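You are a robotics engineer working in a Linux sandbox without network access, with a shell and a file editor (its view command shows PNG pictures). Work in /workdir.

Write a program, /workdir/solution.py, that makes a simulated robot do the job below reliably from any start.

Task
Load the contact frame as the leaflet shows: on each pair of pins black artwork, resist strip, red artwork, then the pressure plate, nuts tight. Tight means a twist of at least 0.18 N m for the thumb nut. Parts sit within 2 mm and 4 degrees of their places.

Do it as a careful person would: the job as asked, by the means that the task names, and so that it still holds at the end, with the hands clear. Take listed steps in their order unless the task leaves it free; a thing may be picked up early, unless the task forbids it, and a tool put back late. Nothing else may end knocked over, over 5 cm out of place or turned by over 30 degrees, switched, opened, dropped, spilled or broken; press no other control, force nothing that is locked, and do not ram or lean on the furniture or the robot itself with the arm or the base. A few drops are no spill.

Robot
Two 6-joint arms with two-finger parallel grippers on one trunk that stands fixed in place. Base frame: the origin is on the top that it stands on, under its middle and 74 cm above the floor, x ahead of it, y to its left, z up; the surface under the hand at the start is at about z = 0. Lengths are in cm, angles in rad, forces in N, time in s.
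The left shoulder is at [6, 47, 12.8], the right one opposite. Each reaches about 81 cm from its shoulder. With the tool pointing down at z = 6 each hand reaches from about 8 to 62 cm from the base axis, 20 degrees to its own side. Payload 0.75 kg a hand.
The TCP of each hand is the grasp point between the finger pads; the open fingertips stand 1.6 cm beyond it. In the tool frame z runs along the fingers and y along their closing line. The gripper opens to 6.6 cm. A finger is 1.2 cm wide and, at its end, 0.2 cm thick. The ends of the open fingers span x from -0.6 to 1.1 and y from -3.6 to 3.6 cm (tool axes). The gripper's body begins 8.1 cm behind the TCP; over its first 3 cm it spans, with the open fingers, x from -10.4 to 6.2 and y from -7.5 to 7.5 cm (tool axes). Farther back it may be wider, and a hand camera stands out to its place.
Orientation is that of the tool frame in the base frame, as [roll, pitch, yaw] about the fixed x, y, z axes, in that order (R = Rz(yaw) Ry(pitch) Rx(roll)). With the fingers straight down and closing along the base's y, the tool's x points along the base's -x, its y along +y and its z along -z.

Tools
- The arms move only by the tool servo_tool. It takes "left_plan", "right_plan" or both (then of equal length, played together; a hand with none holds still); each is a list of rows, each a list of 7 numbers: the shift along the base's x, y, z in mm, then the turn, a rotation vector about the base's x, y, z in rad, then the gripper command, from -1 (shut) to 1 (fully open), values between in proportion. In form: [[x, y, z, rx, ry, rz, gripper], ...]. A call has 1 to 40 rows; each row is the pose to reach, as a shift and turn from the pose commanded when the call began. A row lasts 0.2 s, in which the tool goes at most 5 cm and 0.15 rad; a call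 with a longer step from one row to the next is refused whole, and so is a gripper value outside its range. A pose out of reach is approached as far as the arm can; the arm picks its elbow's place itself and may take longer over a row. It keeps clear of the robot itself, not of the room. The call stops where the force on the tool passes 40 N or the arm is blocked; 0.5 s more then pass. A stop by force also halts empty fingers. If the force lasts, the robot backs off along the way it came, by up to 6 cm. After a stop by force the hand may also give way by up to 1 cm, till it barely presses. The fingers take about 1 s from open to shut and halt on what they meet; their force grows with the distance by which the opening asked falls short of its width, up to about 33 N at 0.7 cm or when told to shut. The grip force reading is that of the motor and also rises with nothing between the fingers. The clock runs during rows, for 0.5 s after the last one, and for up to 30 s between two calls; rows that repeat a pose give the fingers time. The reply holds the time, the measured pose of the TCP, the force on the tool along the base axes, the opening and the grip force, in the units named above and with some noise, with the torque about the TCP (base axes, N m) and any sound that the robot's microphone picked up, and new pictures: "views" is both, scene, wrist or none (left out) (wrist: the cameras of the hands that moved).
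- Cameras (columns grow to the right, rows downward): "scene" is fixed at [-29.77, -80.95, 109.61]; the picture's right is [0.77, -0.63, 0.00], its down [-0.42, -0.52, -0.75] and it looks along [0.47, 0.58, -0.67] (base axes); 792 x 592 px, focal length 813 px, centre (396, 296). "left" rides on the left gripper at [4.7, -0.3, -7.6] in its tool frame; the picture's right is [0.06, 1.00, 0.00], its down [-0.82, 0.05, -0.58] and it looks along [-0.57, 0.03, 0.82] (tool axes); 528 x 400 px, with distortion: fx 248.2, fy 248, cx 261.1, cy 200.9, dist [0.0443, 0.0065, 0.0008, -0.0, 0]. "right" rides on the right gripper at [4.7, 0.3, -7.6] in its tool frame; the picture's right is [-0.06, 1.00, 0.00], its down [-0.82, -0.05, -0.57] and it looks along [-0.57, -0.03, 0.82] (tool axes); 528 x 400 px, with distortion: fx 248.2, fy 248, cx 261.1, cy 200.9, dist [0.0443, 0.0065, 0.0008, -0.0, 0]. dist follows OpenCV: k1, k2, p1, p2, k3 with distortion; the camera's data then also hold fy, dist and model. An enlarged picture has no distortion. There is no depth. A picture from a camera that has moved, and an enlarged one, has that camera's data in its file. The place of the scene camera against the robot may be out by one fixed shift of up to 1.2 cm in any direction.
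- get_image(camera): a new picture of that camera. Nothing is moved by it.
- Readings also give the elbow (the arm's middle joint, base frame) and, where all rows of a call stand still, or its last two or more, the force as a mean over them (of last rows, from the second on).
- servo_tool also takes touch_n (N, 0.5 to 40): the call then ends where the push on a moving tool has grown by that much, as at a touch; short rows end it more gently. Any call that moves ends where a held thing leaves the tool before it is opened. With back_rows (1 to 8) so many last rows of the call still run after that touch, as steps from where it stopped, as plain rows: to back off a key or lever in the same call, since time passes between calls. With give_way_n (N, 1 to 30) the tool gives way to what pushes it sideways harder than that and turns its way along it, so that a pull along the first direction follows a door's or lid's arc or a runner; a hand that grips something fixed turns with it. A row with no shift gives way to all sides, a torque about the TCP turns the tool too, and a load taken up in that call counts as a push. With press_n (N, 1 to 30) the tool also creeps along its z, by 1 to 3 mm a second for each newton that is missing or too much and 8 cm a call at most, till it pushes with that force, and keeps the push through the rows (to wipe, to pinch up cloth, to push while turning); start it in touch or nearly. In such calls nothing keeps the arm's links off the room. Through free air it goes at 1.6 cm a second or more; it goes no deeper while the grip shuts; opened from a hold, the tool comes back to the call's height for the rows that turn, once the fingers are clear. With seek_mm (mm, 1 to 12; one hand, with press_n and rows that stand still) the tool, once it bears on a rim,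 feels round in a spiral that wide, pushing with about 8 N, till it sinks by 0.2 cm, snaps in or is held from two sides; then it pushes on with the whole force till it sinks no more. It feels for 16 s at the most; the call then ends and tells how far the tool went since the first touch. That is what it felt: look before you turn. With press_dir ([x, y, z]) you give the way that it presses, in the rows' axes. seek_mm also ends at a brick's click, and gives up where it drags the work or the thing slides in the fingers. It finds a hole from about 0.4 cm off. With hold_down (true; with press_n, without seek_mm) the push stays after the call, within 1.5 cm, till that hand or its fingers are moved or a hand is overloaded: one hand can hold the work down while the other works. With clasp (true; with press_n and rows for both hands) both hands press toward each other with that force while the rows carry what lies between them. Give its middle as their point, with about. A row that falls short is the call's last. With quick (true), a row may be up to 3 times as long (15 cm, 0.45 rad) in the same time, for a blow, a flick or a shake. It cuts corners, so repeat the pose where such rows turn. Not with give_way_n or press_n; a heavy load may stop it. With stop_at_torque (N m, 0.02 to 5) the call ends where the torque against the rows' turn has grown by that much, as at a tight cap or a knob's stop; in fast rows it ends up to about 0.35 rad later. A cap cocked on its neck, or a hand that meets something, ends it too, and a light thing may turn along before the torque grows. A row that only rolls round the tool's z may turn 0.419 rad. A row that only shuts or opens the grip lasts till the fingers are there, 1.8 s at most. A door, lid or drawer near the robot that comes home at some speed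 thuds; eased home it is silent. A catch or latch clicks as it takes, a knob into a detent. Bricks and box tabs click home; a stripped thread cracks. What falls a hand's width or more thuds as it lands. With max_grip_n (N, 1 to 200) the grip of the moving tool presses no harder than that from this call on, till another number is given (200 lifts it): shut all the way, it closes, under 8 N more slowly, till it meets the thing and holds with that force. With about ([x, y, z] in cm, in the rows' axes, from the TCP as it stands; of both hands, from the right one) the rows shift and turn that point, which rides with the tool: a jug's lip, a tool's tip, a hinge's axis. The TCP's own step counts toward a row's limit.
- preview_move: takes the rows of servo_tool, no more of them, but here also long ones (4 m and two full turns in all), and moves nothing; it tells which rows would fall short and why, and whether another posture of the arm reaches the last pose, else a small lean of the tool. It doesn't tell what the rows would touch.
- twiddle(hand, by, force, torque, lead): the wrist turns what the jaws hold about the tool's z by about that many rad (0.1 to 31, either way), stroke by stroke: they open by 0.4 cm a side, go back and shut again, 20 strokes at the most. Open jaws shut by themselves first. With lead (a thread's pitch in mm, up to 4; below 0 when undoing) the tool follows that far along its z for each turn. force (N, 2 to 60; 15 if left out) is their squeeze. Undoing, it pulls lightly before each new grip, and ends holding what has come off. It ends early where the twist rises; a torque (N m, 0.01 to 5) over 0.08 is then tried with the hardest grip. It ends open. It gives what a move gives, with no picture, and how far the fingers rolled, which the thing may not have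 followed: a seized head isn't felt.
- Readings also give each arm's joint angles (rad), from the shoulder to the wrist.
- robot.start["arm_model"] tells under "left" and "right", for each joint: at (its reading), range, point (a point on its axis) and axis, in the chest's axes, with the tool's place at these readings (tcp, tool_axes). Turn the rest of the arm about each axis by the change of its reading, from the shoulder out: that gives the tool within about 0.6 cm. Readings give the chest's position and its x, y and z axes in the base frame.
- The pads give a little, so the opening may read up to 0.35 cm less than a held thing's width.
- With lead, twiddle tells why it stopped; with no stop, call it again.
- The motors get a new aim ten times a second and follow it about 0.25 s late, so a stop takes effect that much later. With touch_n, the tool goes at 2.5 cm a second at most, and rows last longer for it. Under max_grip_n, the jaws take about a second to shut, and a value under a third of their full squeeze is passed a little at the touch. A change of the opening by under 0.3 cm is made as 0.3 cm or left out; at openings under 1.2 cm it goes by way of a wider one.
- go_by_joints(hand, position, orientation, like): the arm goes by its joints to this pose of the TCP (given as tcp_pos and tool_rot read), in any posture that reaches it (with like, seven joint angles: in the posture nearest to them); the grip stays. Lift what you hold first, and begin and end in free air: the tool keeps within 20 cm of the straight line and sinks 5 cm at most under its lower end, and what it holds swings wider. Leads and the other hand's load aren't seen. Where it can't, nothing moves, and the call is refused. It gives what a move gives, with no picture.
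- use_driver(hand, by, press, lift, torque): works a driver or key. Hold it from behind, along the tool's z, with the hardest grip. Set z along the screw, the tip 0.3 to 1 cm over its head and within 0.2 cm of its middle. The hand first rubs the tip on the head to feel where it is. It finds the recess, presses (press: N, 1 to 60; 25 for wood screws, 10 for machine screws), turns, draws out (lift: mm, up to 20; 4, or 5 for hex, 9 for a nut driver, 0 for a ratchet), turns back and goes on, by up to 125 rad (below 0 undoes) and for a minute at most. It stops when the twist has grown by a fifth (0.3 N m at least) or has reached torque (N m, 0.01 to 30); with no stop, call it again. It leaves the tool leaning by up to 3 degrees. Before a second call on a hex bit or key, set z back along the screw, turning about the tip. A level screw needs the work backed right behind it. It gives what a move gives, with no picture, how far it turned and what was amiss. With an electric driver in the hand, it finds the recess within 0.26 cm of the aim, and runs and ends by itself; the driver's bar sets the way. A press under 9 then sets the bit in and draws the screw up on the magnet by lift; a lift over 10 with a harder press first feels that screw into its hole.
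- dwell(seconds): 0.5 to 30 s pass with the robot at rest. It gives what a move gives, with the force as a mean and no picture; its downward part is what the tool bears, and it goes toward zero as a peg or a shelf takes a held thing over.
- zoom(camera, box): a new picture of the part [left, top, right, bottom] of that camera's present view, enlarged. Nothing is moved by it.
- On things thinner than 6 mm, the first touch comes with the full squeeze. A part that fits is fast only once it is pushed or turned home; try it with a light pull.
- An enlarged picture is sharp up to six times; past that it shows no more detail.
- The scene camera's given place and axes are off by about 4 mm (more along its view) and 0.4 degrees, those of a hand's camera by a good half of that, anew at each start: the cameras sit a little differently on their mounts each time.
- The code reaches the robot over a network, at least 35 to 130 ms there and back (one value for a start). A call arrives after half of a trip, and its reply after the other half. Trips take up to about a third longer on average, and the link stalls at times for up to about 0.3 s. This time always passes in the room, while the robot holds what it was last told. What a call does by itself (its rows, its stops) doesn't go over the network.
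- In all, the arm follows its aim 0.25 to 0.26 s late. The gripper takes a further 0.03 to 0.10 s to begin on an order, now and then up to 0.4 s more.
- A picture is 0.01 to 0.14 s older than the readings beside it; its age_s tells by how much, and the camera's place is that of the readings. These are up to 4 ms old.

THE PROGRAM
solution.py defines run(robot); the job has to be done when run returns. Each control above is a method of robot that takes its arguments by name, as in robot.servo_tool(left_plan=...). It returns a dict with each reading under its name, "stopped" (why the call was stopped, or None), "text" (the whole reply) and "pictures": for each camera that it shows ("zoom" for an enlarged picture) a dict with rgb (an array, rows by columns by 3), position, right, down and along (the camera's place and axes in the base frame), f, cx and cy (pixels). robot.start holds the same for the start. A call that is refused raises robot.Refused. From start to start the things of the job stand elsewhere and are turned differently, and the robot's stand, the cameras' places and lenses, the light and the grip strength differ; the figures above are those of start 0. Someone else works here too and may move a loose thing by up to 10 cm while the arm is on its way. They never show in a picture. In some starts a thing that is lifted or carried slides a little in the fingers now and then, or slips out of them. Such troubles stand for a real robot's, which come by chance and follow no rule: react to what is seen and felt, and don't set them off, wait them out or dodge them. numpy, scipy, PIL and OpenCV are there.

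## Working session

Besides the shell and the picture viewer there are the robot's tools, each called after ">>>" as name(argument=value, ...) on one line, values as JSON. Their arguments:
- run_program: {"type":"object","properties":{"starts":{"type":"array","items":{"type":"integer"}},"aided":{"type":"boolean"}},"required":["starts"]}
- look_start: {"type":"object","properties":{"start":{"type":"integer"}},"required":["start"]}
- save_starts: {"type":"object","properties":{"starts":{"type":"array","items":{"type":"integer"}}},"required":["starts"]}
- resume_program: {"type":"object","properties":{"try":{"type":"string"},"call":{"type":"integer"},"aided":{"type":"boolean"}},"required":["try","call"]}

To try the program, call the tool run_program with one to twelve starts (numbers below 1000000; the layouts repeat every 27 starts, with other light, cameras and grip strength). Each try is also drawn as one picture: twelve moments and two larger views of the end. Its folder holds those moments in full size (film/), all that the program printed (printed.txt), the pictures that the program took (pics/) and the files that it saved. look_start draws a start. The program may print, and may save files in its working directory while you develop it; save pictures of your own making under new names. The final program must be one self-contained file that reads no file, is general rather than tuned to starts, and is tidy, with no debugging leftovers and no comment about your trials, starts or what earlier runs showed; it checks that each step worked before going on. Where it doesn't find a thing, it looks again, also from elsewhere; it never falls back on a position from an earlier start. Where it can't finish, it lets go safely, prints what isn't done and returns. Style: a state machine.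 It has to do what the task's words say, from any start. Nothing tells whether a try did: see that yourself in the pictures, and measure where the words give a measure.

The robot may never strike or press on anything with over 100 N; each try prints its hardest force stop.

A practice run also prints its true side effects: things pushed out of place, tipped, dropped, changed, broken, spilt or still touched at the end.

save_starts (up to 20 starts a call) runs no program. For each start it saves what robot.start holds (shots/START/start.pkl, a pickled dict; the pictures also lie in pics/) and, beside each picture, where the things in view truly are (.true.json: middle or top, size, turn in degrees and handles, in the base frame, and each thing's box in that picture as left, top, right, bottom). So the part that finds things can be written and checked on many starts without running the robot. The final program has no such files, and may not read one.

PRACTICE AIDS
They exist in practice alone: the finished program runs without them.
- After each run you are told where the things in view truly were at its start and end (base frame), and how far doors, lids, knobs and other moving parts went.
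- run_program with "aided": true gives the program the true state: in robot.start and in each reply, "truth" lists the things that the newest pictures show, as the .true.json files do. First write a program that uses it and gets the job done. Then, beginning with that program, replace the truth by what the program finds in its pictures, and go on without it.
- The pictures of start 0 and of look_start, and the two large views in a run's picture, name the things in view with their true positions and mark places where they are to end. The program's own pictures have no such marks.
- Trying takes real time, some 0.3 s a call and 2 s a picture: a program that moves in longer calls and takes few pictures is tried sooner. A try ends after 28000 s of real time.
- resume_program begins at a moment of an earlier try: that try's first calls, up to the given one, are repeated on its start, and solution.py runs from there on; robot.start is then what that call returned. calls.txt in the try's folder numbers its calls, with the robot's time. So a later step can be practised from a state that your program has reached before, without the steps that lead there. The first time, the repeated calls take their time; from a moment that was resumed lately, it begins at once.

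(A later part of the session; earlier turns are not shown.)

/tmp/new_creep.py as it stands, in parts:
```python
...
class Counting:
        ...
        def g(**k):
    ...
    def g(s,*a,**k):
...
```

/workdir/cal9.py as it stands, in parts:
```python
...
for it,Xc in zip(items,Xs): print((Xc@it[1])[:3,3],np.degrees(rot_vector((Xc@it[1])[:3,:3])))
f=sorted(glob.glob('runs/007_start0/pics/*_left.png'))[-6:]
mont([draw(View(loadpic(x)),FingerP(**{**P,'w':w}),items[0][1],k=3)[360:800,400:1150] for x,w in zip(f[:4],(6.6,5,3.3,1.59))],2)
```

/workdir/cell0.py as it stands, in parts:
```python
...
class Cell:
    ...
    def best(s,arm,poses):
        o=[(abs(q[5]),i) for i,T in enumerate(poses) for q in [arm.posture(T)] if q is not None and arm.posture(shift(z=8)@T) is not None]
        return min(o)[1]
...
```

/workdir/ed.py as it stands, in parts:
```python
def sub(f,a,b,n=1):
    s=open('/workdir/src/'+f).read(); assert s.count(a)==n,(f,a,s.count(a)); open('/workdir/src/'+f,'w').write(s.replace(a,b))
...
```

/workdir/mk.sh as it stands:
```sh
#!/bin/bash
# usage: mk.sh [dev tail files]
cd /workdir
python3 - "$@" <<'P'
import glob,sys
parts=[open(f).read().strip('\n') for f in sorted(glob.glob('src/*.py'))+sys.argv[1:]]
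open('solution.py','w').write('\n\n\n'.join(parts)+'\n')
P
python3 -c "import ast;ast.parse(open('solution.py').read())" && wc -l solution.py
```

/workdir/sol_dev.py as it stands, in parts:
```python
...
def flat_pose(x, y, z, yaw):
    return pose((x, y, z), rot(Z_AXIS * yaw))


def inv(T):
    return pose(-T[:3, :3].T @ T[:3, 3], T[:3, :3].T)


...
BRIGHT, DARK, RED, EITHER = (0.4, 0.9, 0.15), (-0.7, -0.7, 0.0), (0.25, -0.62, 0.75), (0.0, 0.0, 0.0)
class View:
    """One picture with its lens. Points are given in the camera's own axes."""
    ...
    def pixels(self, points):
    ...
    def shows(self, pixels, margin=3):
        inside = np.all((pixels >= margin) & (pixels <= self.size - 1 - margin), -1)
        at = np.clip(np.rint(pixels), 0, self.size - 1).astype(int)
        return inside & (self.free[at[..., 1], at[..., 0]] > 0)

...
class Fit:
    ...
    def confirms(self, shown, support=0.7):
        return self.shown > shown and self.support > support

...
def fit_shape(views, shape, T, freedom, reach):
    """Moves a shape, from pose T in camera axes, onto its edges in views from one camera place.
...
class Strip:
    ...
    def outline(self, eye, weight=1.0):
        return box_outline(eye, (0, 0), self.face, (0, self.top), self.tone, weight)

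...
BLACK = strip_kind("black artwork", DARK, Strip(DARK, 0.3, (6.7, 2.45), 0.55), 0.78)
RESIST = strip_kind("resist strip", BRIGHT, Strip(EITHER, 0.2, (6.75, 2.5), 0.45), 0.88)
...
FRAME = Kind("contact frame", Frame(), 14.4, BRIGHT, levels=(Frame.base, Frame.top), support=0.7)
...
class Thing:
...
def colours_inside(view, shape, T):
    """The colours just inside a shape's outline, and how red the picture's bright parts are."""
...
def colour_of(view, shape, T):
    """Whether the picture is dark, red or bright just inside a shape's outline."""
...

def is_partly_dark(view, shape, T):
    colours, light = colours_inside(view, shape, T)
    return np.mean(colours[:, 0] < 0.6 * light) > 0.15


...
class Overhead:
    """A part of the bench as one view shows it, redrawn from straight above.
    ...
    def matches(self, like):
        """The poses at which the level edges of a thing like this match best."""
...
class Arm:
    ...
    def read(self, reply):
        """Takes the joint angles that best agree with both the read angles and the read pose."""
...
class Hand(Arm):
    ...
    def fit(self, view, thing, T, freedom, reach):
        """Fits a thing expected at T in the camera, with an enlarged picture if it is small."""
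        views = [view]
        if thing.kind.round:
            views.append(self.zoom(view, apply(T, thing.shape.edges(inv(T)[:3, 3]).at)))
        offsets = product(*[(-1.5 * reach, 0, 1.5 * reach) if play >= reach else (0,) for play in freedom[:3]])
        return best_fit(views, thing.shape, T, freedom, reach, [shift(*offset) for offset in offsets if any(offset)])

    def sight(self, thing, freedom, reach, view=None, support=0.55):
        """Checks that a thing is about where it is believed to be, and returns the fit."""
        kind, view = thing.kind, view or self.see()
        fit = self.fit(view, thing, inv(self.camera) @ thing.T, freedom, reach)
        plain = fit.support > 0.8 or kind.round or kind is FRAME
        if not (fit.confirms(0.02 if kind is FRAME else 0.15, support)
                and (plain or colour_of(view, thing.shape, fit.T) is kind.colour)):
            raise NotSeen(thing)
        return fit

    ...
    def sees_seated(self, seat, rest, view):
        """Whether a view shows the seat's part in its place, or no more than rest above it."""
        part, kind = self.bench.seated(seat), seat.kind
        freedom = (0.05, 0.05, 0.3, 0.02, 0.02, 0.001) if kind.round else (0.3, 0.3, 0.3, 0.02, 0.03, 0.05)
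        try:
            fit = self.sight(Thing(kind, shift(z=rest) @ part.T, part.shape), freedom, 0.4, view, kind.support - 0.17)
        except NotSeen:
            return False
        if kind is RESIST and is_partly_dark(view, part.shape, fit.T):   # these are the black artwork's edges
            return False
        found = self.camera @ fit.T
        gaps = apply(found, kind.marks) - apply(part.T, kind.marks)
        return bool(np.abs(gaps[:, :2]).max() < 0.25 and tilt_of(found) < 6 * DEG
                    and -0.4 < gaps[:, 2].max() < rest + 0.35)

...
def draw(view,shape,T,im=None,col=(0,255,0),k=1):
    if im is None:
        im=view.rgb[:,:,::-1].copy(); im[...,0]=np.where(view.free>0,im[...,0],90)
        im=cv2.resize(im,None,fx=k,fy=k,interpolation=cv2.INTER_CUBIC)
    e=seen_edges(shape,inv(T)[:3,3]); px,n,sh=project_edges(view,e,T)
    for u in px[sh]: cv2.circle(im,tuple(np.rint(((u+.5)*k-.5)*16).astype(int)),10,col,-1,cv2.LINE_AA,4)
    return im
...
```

View /workdir/v/m1078.png

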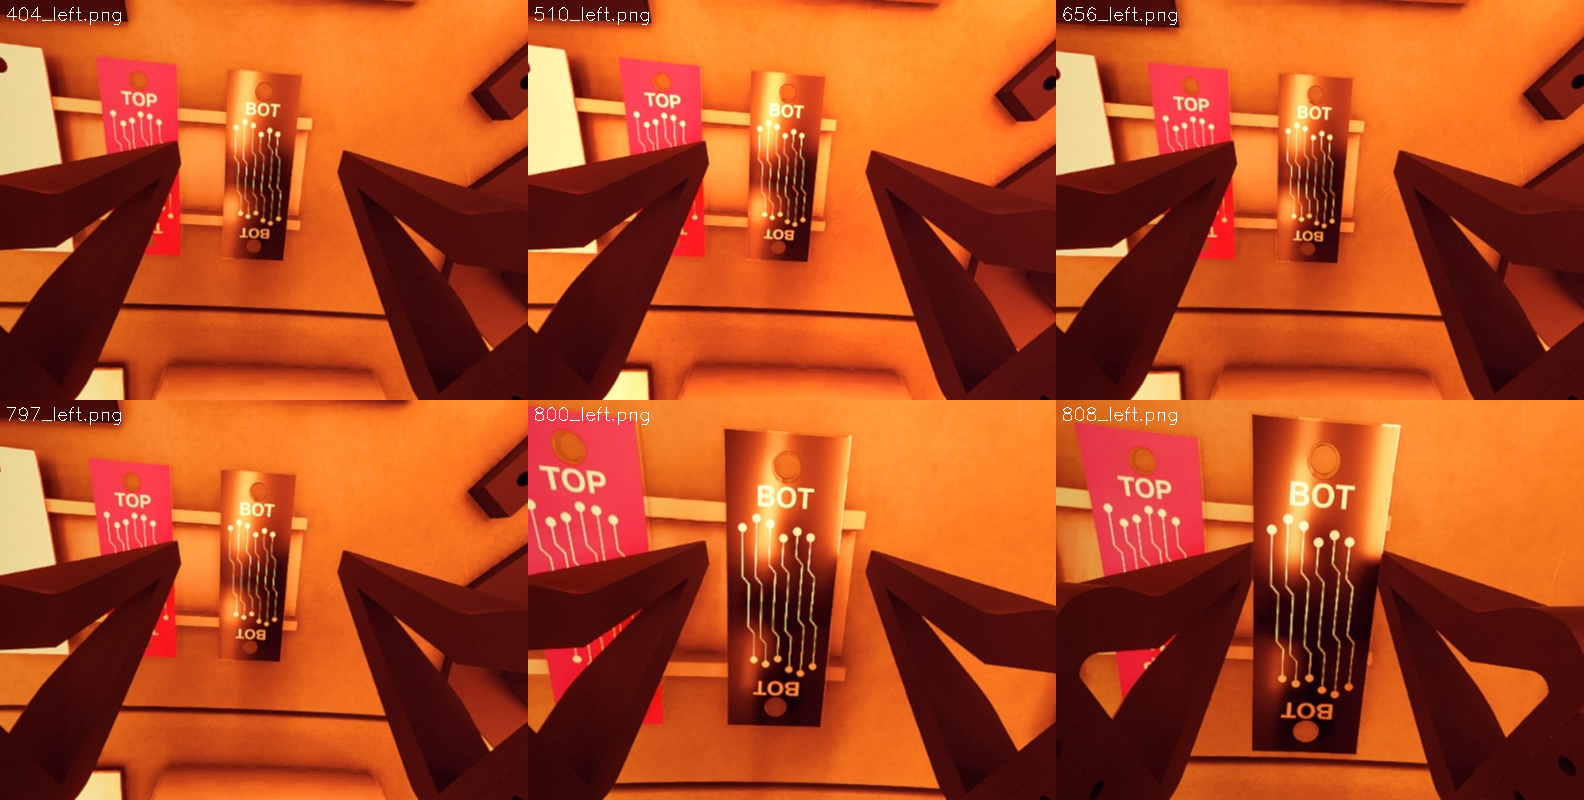

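```bash
cd /workdir && sed -n 1,15p src/35_search.py; sed -n 44,142p src/35_search.py; sed -n 1,42p src/33_kinds.py; grep -n "class Fit" -A22 src/20_edges.py; cat > /tmp/g.py <<'E'
exec(open('/workdir/sol_dev.py').read())
import json
def load(run,n,cam='left'):
    f=f'/workdir/runs/{run}/pics/{n:03d}_{cam}'; j=json.load(open(f+'.json')); j['rgb']=cv2.imread(f+'.png')[:,:,::-1].copy(); return View(j)
if __name__=='__main__':
  for n in (404,510,656,797,800):
    v=load('125_start1078',n); best=None
    for dx in np.arange(-2,2.1,1):
      for dy in np.arange(-2,2.1,1):
        T=inv(v.read_pose)@flat_pose(32.5+dx,42.5+dy,1.4,np.pi/2)
        f=fit_shape([v],BLACK.shape,T,(1,1,1,.1,.1,.2),.7)
        if best is None or f.support>best.support: best=f
    c,l=colours_inside(v,BLACK.shape,best.T)
    print(n,'s%.2f v%.2f'%(best.support,best.shown),(v.read_pose@best.T)[:3,3],np.median(c,0),np.percentile(c[:,0],[10,25]),l,colour_of(v,BLACK.shape,best.T) is DARK)
E
python3 /tmp/g.py
```

```text
# ---------------------------------------------------------------------------
# Searching a picture for a shape that may lie anywhere on the bench
# ---------------------------------------------------------------------------


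def colours_inside(view, shape, T):
    """The colours just inside a shape's outline, and how red the picture's bright parts are."""
    edges = seen_edges(shape, inv(T)[:3, 3])
    edges = edges.only((edges.tone == edges.tone[0]).all(1) & (np.abs(edges.along[:, 2]) < 0.1))
    edges = edges.only(project_edges(view, edges, T)[2])
    pixels = view.pixels(apply(T, edges.at + 0.45 * edges.inward))
    colours = view.sample(pixels[None])[0] if len(pixels) else np.full((1, 3), np.nan)
    return colours, np.percentile(view.rgb[::4, ::4, 0], 90)


class Overhead:
    """A part of the bench as one view shows it, redrawn from straight above.

    With askew, parts are also sought that have fallen onto other things.
    """
    STEP, WAYS = 0.2, 24
    RISE = 2.6
    TUMBLES = [shift(z=z) @ pose(R=rot(np.array(tilt) * DEG)) for z in (0.0, RISE / 2, RISE)
               for tilt in ((0, 0, 0), (20, 0, 0), (-20, 0, 0), (0, 14, 0), (0, -14, 0))]

    def __init__(self, view, camera, middle, half, askew=False):
        self.view, self.camera, self.askew = view, camera, askew
        spans = [np.arange(centre - half, centre + half, self.STEP) for centre in middle[:2]]
        self.grid = np.stack(np.meshgrid(*spans), -1)
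        self.levels = {}

    def level(self, height):
        """Colour slopes along x and y of what lies at this height, and where the view shows it."""
        if height not in self.levels:
            points = apply(inv(self.camera), np.insert(self.grid, 2, height, axis=2))
            pixels = self.view.pixels(points)
            image = self.view.sample(pixels)
            slopes = [cv2.Sobel(image, cv2.CV_32F, dx, 1 - dx) / 8 for dx in (1, 0)]
            self.levels[height] = slopes, self.view.shows(pixels) & (points[..., 2] > 1)
        return self.levels[height]

    def edge_map(self, heights, tone, way):
        """From 0 to 1: is there such an edge nearby, with its inside toward this way?"""
        angle, maps = way * 2 * np.pi / self.WAYS, []
        cos, sin = np.float32(np.cos(angle)), np.float32(np.sin(angle))
        for height in heights:
            (dx, dy), shown = self.level(height)
            across, along = dx * cos + dy * sin, dy * cos - dx * sin
            if any(tone):
                across, along = across @ np.float32(tone), np.abs(along @ np.float32(tone))
            else:
                across, along = (np.sqrt((v * v) @ np.ones(3, np.float32)) for v in (across, along))
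            strength = np.maximum(across - 1.5 * along, 0)
            maps.append(np.where(shown, strength / (strength + 2 + 0.5 * along), np.float32(0.25)))
        return cv2.dilate(np.max(maps, axis=0), np.ones((2, 2), np.uint8))

    def matches(self, like):
        """The poses at which the level edges of a thing like this match best."""
        kind, edges = like.kind, seen_edges(like.shape, 1000 * Z_AXIS)
        level = np.flatnonzero(np.abs(edges.along[:, 2]) < 0.1)
        edges = edges.only(level[::max(1, len(level) // 60)])
        heights, match = kind.levels, kind.match
        if self.askew and kind.holds:
            heights, match = heights + (heights[-1] + self.RISE,), 0.8 * match
        pad, (rows, columns) = int(kind.size / self.STEP) + 2, self.grid.shape[:2]
        best, best_yaw, maps = np.zeros((rows, columns), np.float32), np.zeros((rows, columns)), {}
        for yaw in yaw_of(like.T) + np.linspace(-kind.swing, kind.swing, int(5 * kind.swing * kind.size) + 1):
            turned, score = edges.placed(turn(Z_AXIS, yaw)), np.zeros_like(best)
            ways = np.arctan2(turned.inward[:, 1], turned.inward[:, 0]) * self.WAYS / (2 * np.pi)
            cells = np.rint(turned.at[:, :2] / self.STEP).astype(int) + pad
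            for (x, y), tone, way in zip(cells, edges.tone, np.rint(ways).astype(int) % self.WAYS):
                key = (tuple(tone), way)
                if key not in maps:
                    maps[key] = np.pad(self.edge_map(heights, *key), pad, constant_values=0.25)
                score += maps[key][y:y + rows, x:x + columns]
            best_yaw[score > best] = yaw
            best = np.maximum(best, score)
        for _ in range(8):
            row, column = np.unravel_index(best.argmax(), best.shape)
            if best[row, column] > match * len(edges.at):
                yield flat_pose(*self.grid[row, column], np.mean(kind.rests), best_yaw[row, column])
            cv2.circle(best, (int(column), int(row)), int(2.0 / self.STEP), 0, -1)

    def find(self, like, shown=0.72):
        """The fits of the things like this one that the view shows, the best first."""
        kind, reach = like.kind, max(0.6, 0.25 * like.kind.size - 3)
        starts = self.TUMBLES if self.askew and kind.holds else []
        starts = starts[::5] if kind.round else starts
        fits = [best_fit([self.view], like.shape, inv(self.camera) @ T, kind.play, reach, starts)
                for T in self.matches(like)]
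        fits = sorted((fit for fit in fits if fit.support > kind.support and fit.shown > shown / 2),
                      key=lambda fit: -fit.support)

        def stands_alone(k):
            sight = unit(fits[k].T[:3, 3])
            return all(norm(np.cross(other.T[:3, 3], sight)) > 0.5 * kind.size + 1 for other in fits[:k])

        return [fit for k, fit in enumerate(fits) if fit.shown > shown and fit.spread < 0.5 and stands_alone(k)
                and kind.colour in (None, colour_of(self.view, like.shape, fit.T))]

    def things(self, kind, needed):
        """All things of a kind that the view shows. Pins are sought in the sockets of their holder."""
        if kind is not PIN:
            return [Thing(kind, at_rest(kind, self.camera, fit), spread=fit.spread)
                    for fit in self.find(Thing(kind, np.eye(4)))]
        found = []
        for holder in self.things(HOLDER, 1):
            pins = [Thing(PIN, holder.T @ shift(*at), spread=holder.spread) for at in Holder.sockets]
            fits = [fit_shape([self.view], pin.shape, inv(self.camera) @ pin.T, 0.15 * np.array(PIN.play), 0.3)
                    for pin in pins]
            pins = [pin for pin, fit in zip(pins, fits)
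                    if fit.confirms(0.7, 0.6) and colour_of(self.view, pin.shape, fit.T) is BRIGHT]
            found += [holder] + pins if len(pins) >= min(needed, 2) else []
        return found
# ---------------------------------------------------------------------------
# The kinds of thing, how each is found and taken, and where it goes on the frame
# ---------------------------------------------------------------------------

TWO_WAYS = (0.0, np.pi)
ANY_WAY = tuple(np.arange(24) * np.pi / 12)
FULL_OPENING = 6.6


@dataclass(eq=False)
class Kind:
    name: str
    shape: object
    size: float                 # from its middle to its farthest edge
    colour: tuple = None
    levels: tuple = ()          # heights above the bench at which its edges are sought
    swing: float = np.pi / 2    # how far it is turned either way in that search
    match: float = 0.5          # the least share of its edges that a find must match
    support: float = 0.78       # the least share that must be confirmed once it is fitted
    rests: tuple = (0.0,)       # heights at which it may lie, the likeliest first
    play: tuple = (1, 1, 1, 0.06, 0.06, 0.3)    # how far off it may be at a first look
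    height: float = 0.0
    marks: tuple = ((0, 0, 0),)     # the points that have to meet their holes, pins or studs
    turns: tuple = TWO_WAYS     # turns about its upright that leave it the same
    holds: tuple = ()           # ways to take it, best first: cm off its middle, degrees of lean
    tilts: tuple = (0,)         # degrees by which the hand may also lean sideways on it
    tips: float = 0.0           # height on the part to which the fingertips go
    width: float = 0.0          # what the fingers close on
    opening: float = FULL_OPENING
    force: float = 200.0

    @property
    def round(self):
        return self.turns is ANY_WAY


def strip_kind(name, colour, shape, support):
    return Kind(name, shape, 7.2, colour, levels=(1.0,), support=support, rests=(Berth.top, 0.0), height=shape.top,
                marks=tuple((x, 0, 0) for x in shape.holes), tips=-0.4, width=5.0, force=15.0,
                holds=((2, 20), (2, 30), (-2, 20), (-2, 30), (-5.2, 30), (-5.2, 36)), tilts=(0, -8, 8))


217:class Fit:
218-    T: np.ndarray           # the shape's pose in camera axes
219-    shown: float            # share of its edges that lie in the pictures
220-    support: float          # share of those that the pictures confirm
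221-    covariance: np.ndarray  # of shift and turn, in the shape's own axes
222-
223-    def confirms(self, shown, support=0.7):
224-        return self.shown > shown and self.support > support
225-
226-    @property
227-    def spread(self):
228-        """How uncertain the shape's place is, across the line of sight."""
229-        across = np.cross(np.eye(3), unit(inv(self.T)[:3, 3]))
230-        return float(np.sqrt(np.trace(across @ self.covariance[:3, :3] @ across.T)))
231-
232-
233-def fit_shape(views, shape, T, freedom, reach):
234-    """Moves a shape, from pose T in camera axes, onto its edges in views from one camera place.
235-
236-    freedom gives the expected deviation along and about the shape's own axes,
237-    reach how far edges are sought at first (cm, at the shape).
238-    """
239-    anchor, prior = T, np.diag(1 / np.asarray(freedom, float) ** 2)
404 s0.72 v1.00 [32.41 41.71  1.22] [197.51  62.98  25.77] [54.59 80.01] 254.0 False
510 s0.74 v1.00 [32.39 41.75  1.16] [215.65  68.53  29.5 ] [58.34 80.89] 255.0 False
656 s0.75 v1.00 [32.4  41.74  1.22] [192.96  59.79  24.91] [52.67 68.64] 255.0 False
797 s0.77 v1.00 [32.44 41.71  1.23] [189.03  58.41  24.08] [47.89 72.58] 254.0 True
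800 s0.86 v1.00 [32.77 41.9   1.27] [114.61  25.03  14.05] [46.85 56.49] 255.0 True
```

```bash
cd /workdir && cat > /tmp/e.py <<'E'
from ed import *
sub('35_search.py','''def is_partly_dark(view, shape, T):
    colours, light = colours_inside(view, shape, T)
    return np.mean(colours[:, 0] < 0.6 * light) > 0.15
''','''def dark_share(view, shape, T):
    """How much of the picture is dark just inside a shape's outline."""
    colours, light = colours_inside(view, shape, T)
    return np.mean(colours[:, 0] < 0.6 * light)
''')
sub('60_hand.py','''        if kind is RESIST and is_partly_dark(view, part.shape, fit.T):   # these are the black artwork's edges
''','''        if kind is RESIST and dark_share(view, part.shape, fit.T) > 0.15:   # these are the black artwork's edges
''')
sub('60_hand.py','''        if not (fit.confirms(0.02 if kind is FRAME else 0.15, support)
                and (plain or colour_of(view, thing.shape, fit.T) is kind.colour)):
''','''        in_glare = kind is BLACK and dark_share(view, thing.shape, fit.T) > 0.25    # the lamp may light up the rest
        if not (fit.confirms(0.02 if kind is FRAME else 0.15, support)
                and (plain or in_glare or colour_of(view, thing.shape, fit.T) is kind.colour)):
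''')
E
PYTHONPATH=.:$PYTHONPATH python3 /tmp/e.py && awk 'length>120' src/*.py; ./mk.sh devlib.py && cp solution.py sol_dev.py && cp final_124.py solution.py; nproc
cat > /tmp/h.py <<'E'
import os; os.environ['OMP_NUM_THREADS']='1'
src=open('/tmp/g.py').read().split("if __name__")[0]; exec(src)
import glob
from multiprocessing import Pool
cv2.setNumThreads(1)
def one(a):
    run,n=a; v=load(run,n); out=[]; rng=np.random.default_rng(n); cam=v.read_pose
    if cam[2,3]>26 or cam[2,2]>-0.6: return out
    c=cam[:3,3]+cam[:3,2]*(cam[2,3]-1.5)/-cam[2,2]
    hyp=[flat_pose(31+rng.normal()*.7,y+rng.normal()*.7,2.4,0.) for y in(14,24)]+[flat_pose(*(c[:2]+rng.normal(size=2)*3),1.4,rng.choice([0,np.pi/2])+rng.normal()*.1) for _ in range(4)]
    for P in hyp:
        T=inv(cam)@P
        if T[2,3]<5 or not v.shows(v.pixels(T[:3,3][None]))[0]: continue
        try: f=fit_shape([v],BLACK.shape,T,BLACK.play,.7)
        except Exception: continue
        if f.confirms(.15,.6):
            out.append((run,n,f.support,dark_share(v,BLACK.shape,f.T),colour_of(v,BLACK.shape,f.T) is DARK,f.T))
    return out
jobs=[]
for d in sorted(glob.glob('/workdir/runs/12[45]_*'))[::2]+['/workdir/runs/125_start1078']:
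    ns=sorted(int(os.path.basename(f).split('_')[0]) for f in glob.glob(d+'/pics/*_left.png'))
    jobs+=[(os.path.basename(d),n) for n in ns[10:int(len(ns)*.72)]]
with Pool(os.cpu_count()) as p: res=[r for rs in p.map(one,jobs,20) for r in rs]
old=[r for r in res if r[2]>.8 or r[4]]; new=[r for r in res if not(r[2]>.8 or r[4]) and r[3]>.25]; rej=[r for r in res if not(r[2]>.8 or r[4]) and r[3]<=.25]
print(len(jobs),'views; accepted before',len(old),'newly',len(new),'still rejected',len(rej))
ims=[]; seen=set()
for r in new:
    if r[:2] in seen: continue
    seen.add(r[:2]); v=load(*r[:2]); im=draw(v,BLACK.shape,r[5]); cv2.putText(im,'%s %d s%.2f d%.2f'%(r[0][-4:],r[1],r[2],r[3]),(5,25),0,.8,(255,255,255),2); ims.append(cv2.resize(im,(330,250),interpolation=cv2.INTER_AREA))
print(len(ims)); ims=ims[::max(1,len(ims)//16)][:16]
while len(ims)%4 or not ims: ims.append(np.zeros((250,330,3),np.uint8))
cv2.imwrite('/workdir/v/glare.png',np.vstack([np.hstack(ims[k:k+4]) for k in range(0,len(ims),4)]))
E
time timeout 550 python3 /tmp/h.py 2>&1 | tail
```

```text
2112 solution.py
2
1336 views; accepted before 41 newly 0 still rejected 22
0
real	0m46.371s
user	1m27.412s
sys	0m2.487s
```

View /workdir/v/glare.png

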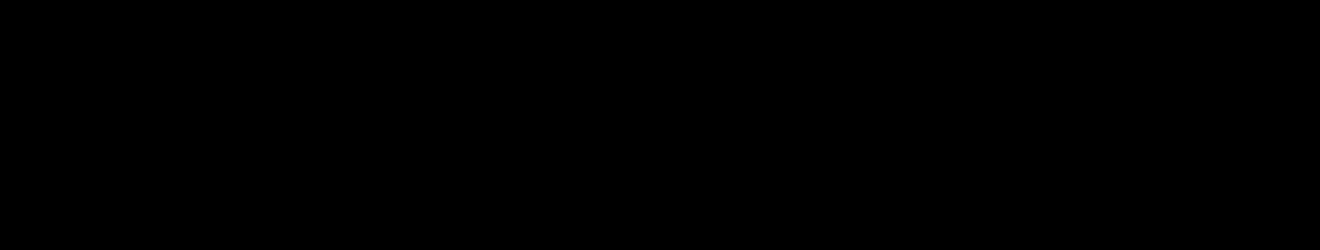

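```bash
cd /workdir && python3 - <<'E'
s=open('/tmp/h.py').read()
a=s.index("    hyp=[flat_pose"); b=s.index("    for P in hyp")
s=s[:a]+"""    O=Overhead(v,cam,c,14); k=copy.copy(BLACK); k.match=.3
    hyp=list(O.matches(Thing(k,np.eye(4))))+[flat_pose(31+dx,y+dy,2.4,0.) for y in(14,24) for dx,dy in((0,0),(1,1),(-1,-1),(1,-1),(-1,1))]
"""+s[b:]
s=s.replace("[::2]+[","[::3]+[")
open('/tmp/h.py','w').write(s)
E
time timeout 570 python3 /tmp/h.py 2>&1 | tail
```

```text
981 views; accepted before 248 newly 8 still rejected 121
4
real	1m30.213s
user	2m52.471s
sys	0m2.270s
```

View /workdir/v/glare.png

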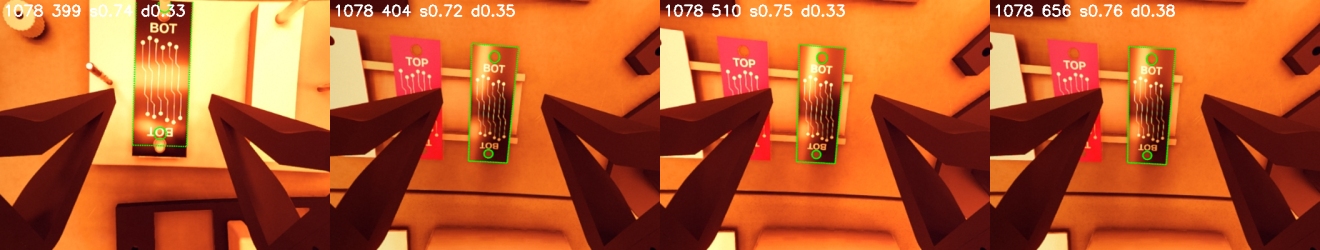

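```bash
cd /workdir && ./mk.sh && awk 'length>120' solution.py; grep -c -i "truth\|open(\|is_partly_dark" solution.py; cp -r src src_126; cp solution.py final_126.py; python3 -m pyflakes solution.py 2>&1 | head
```

```text
2095 solution.py
0
python3.13: No module named pyflakes
```

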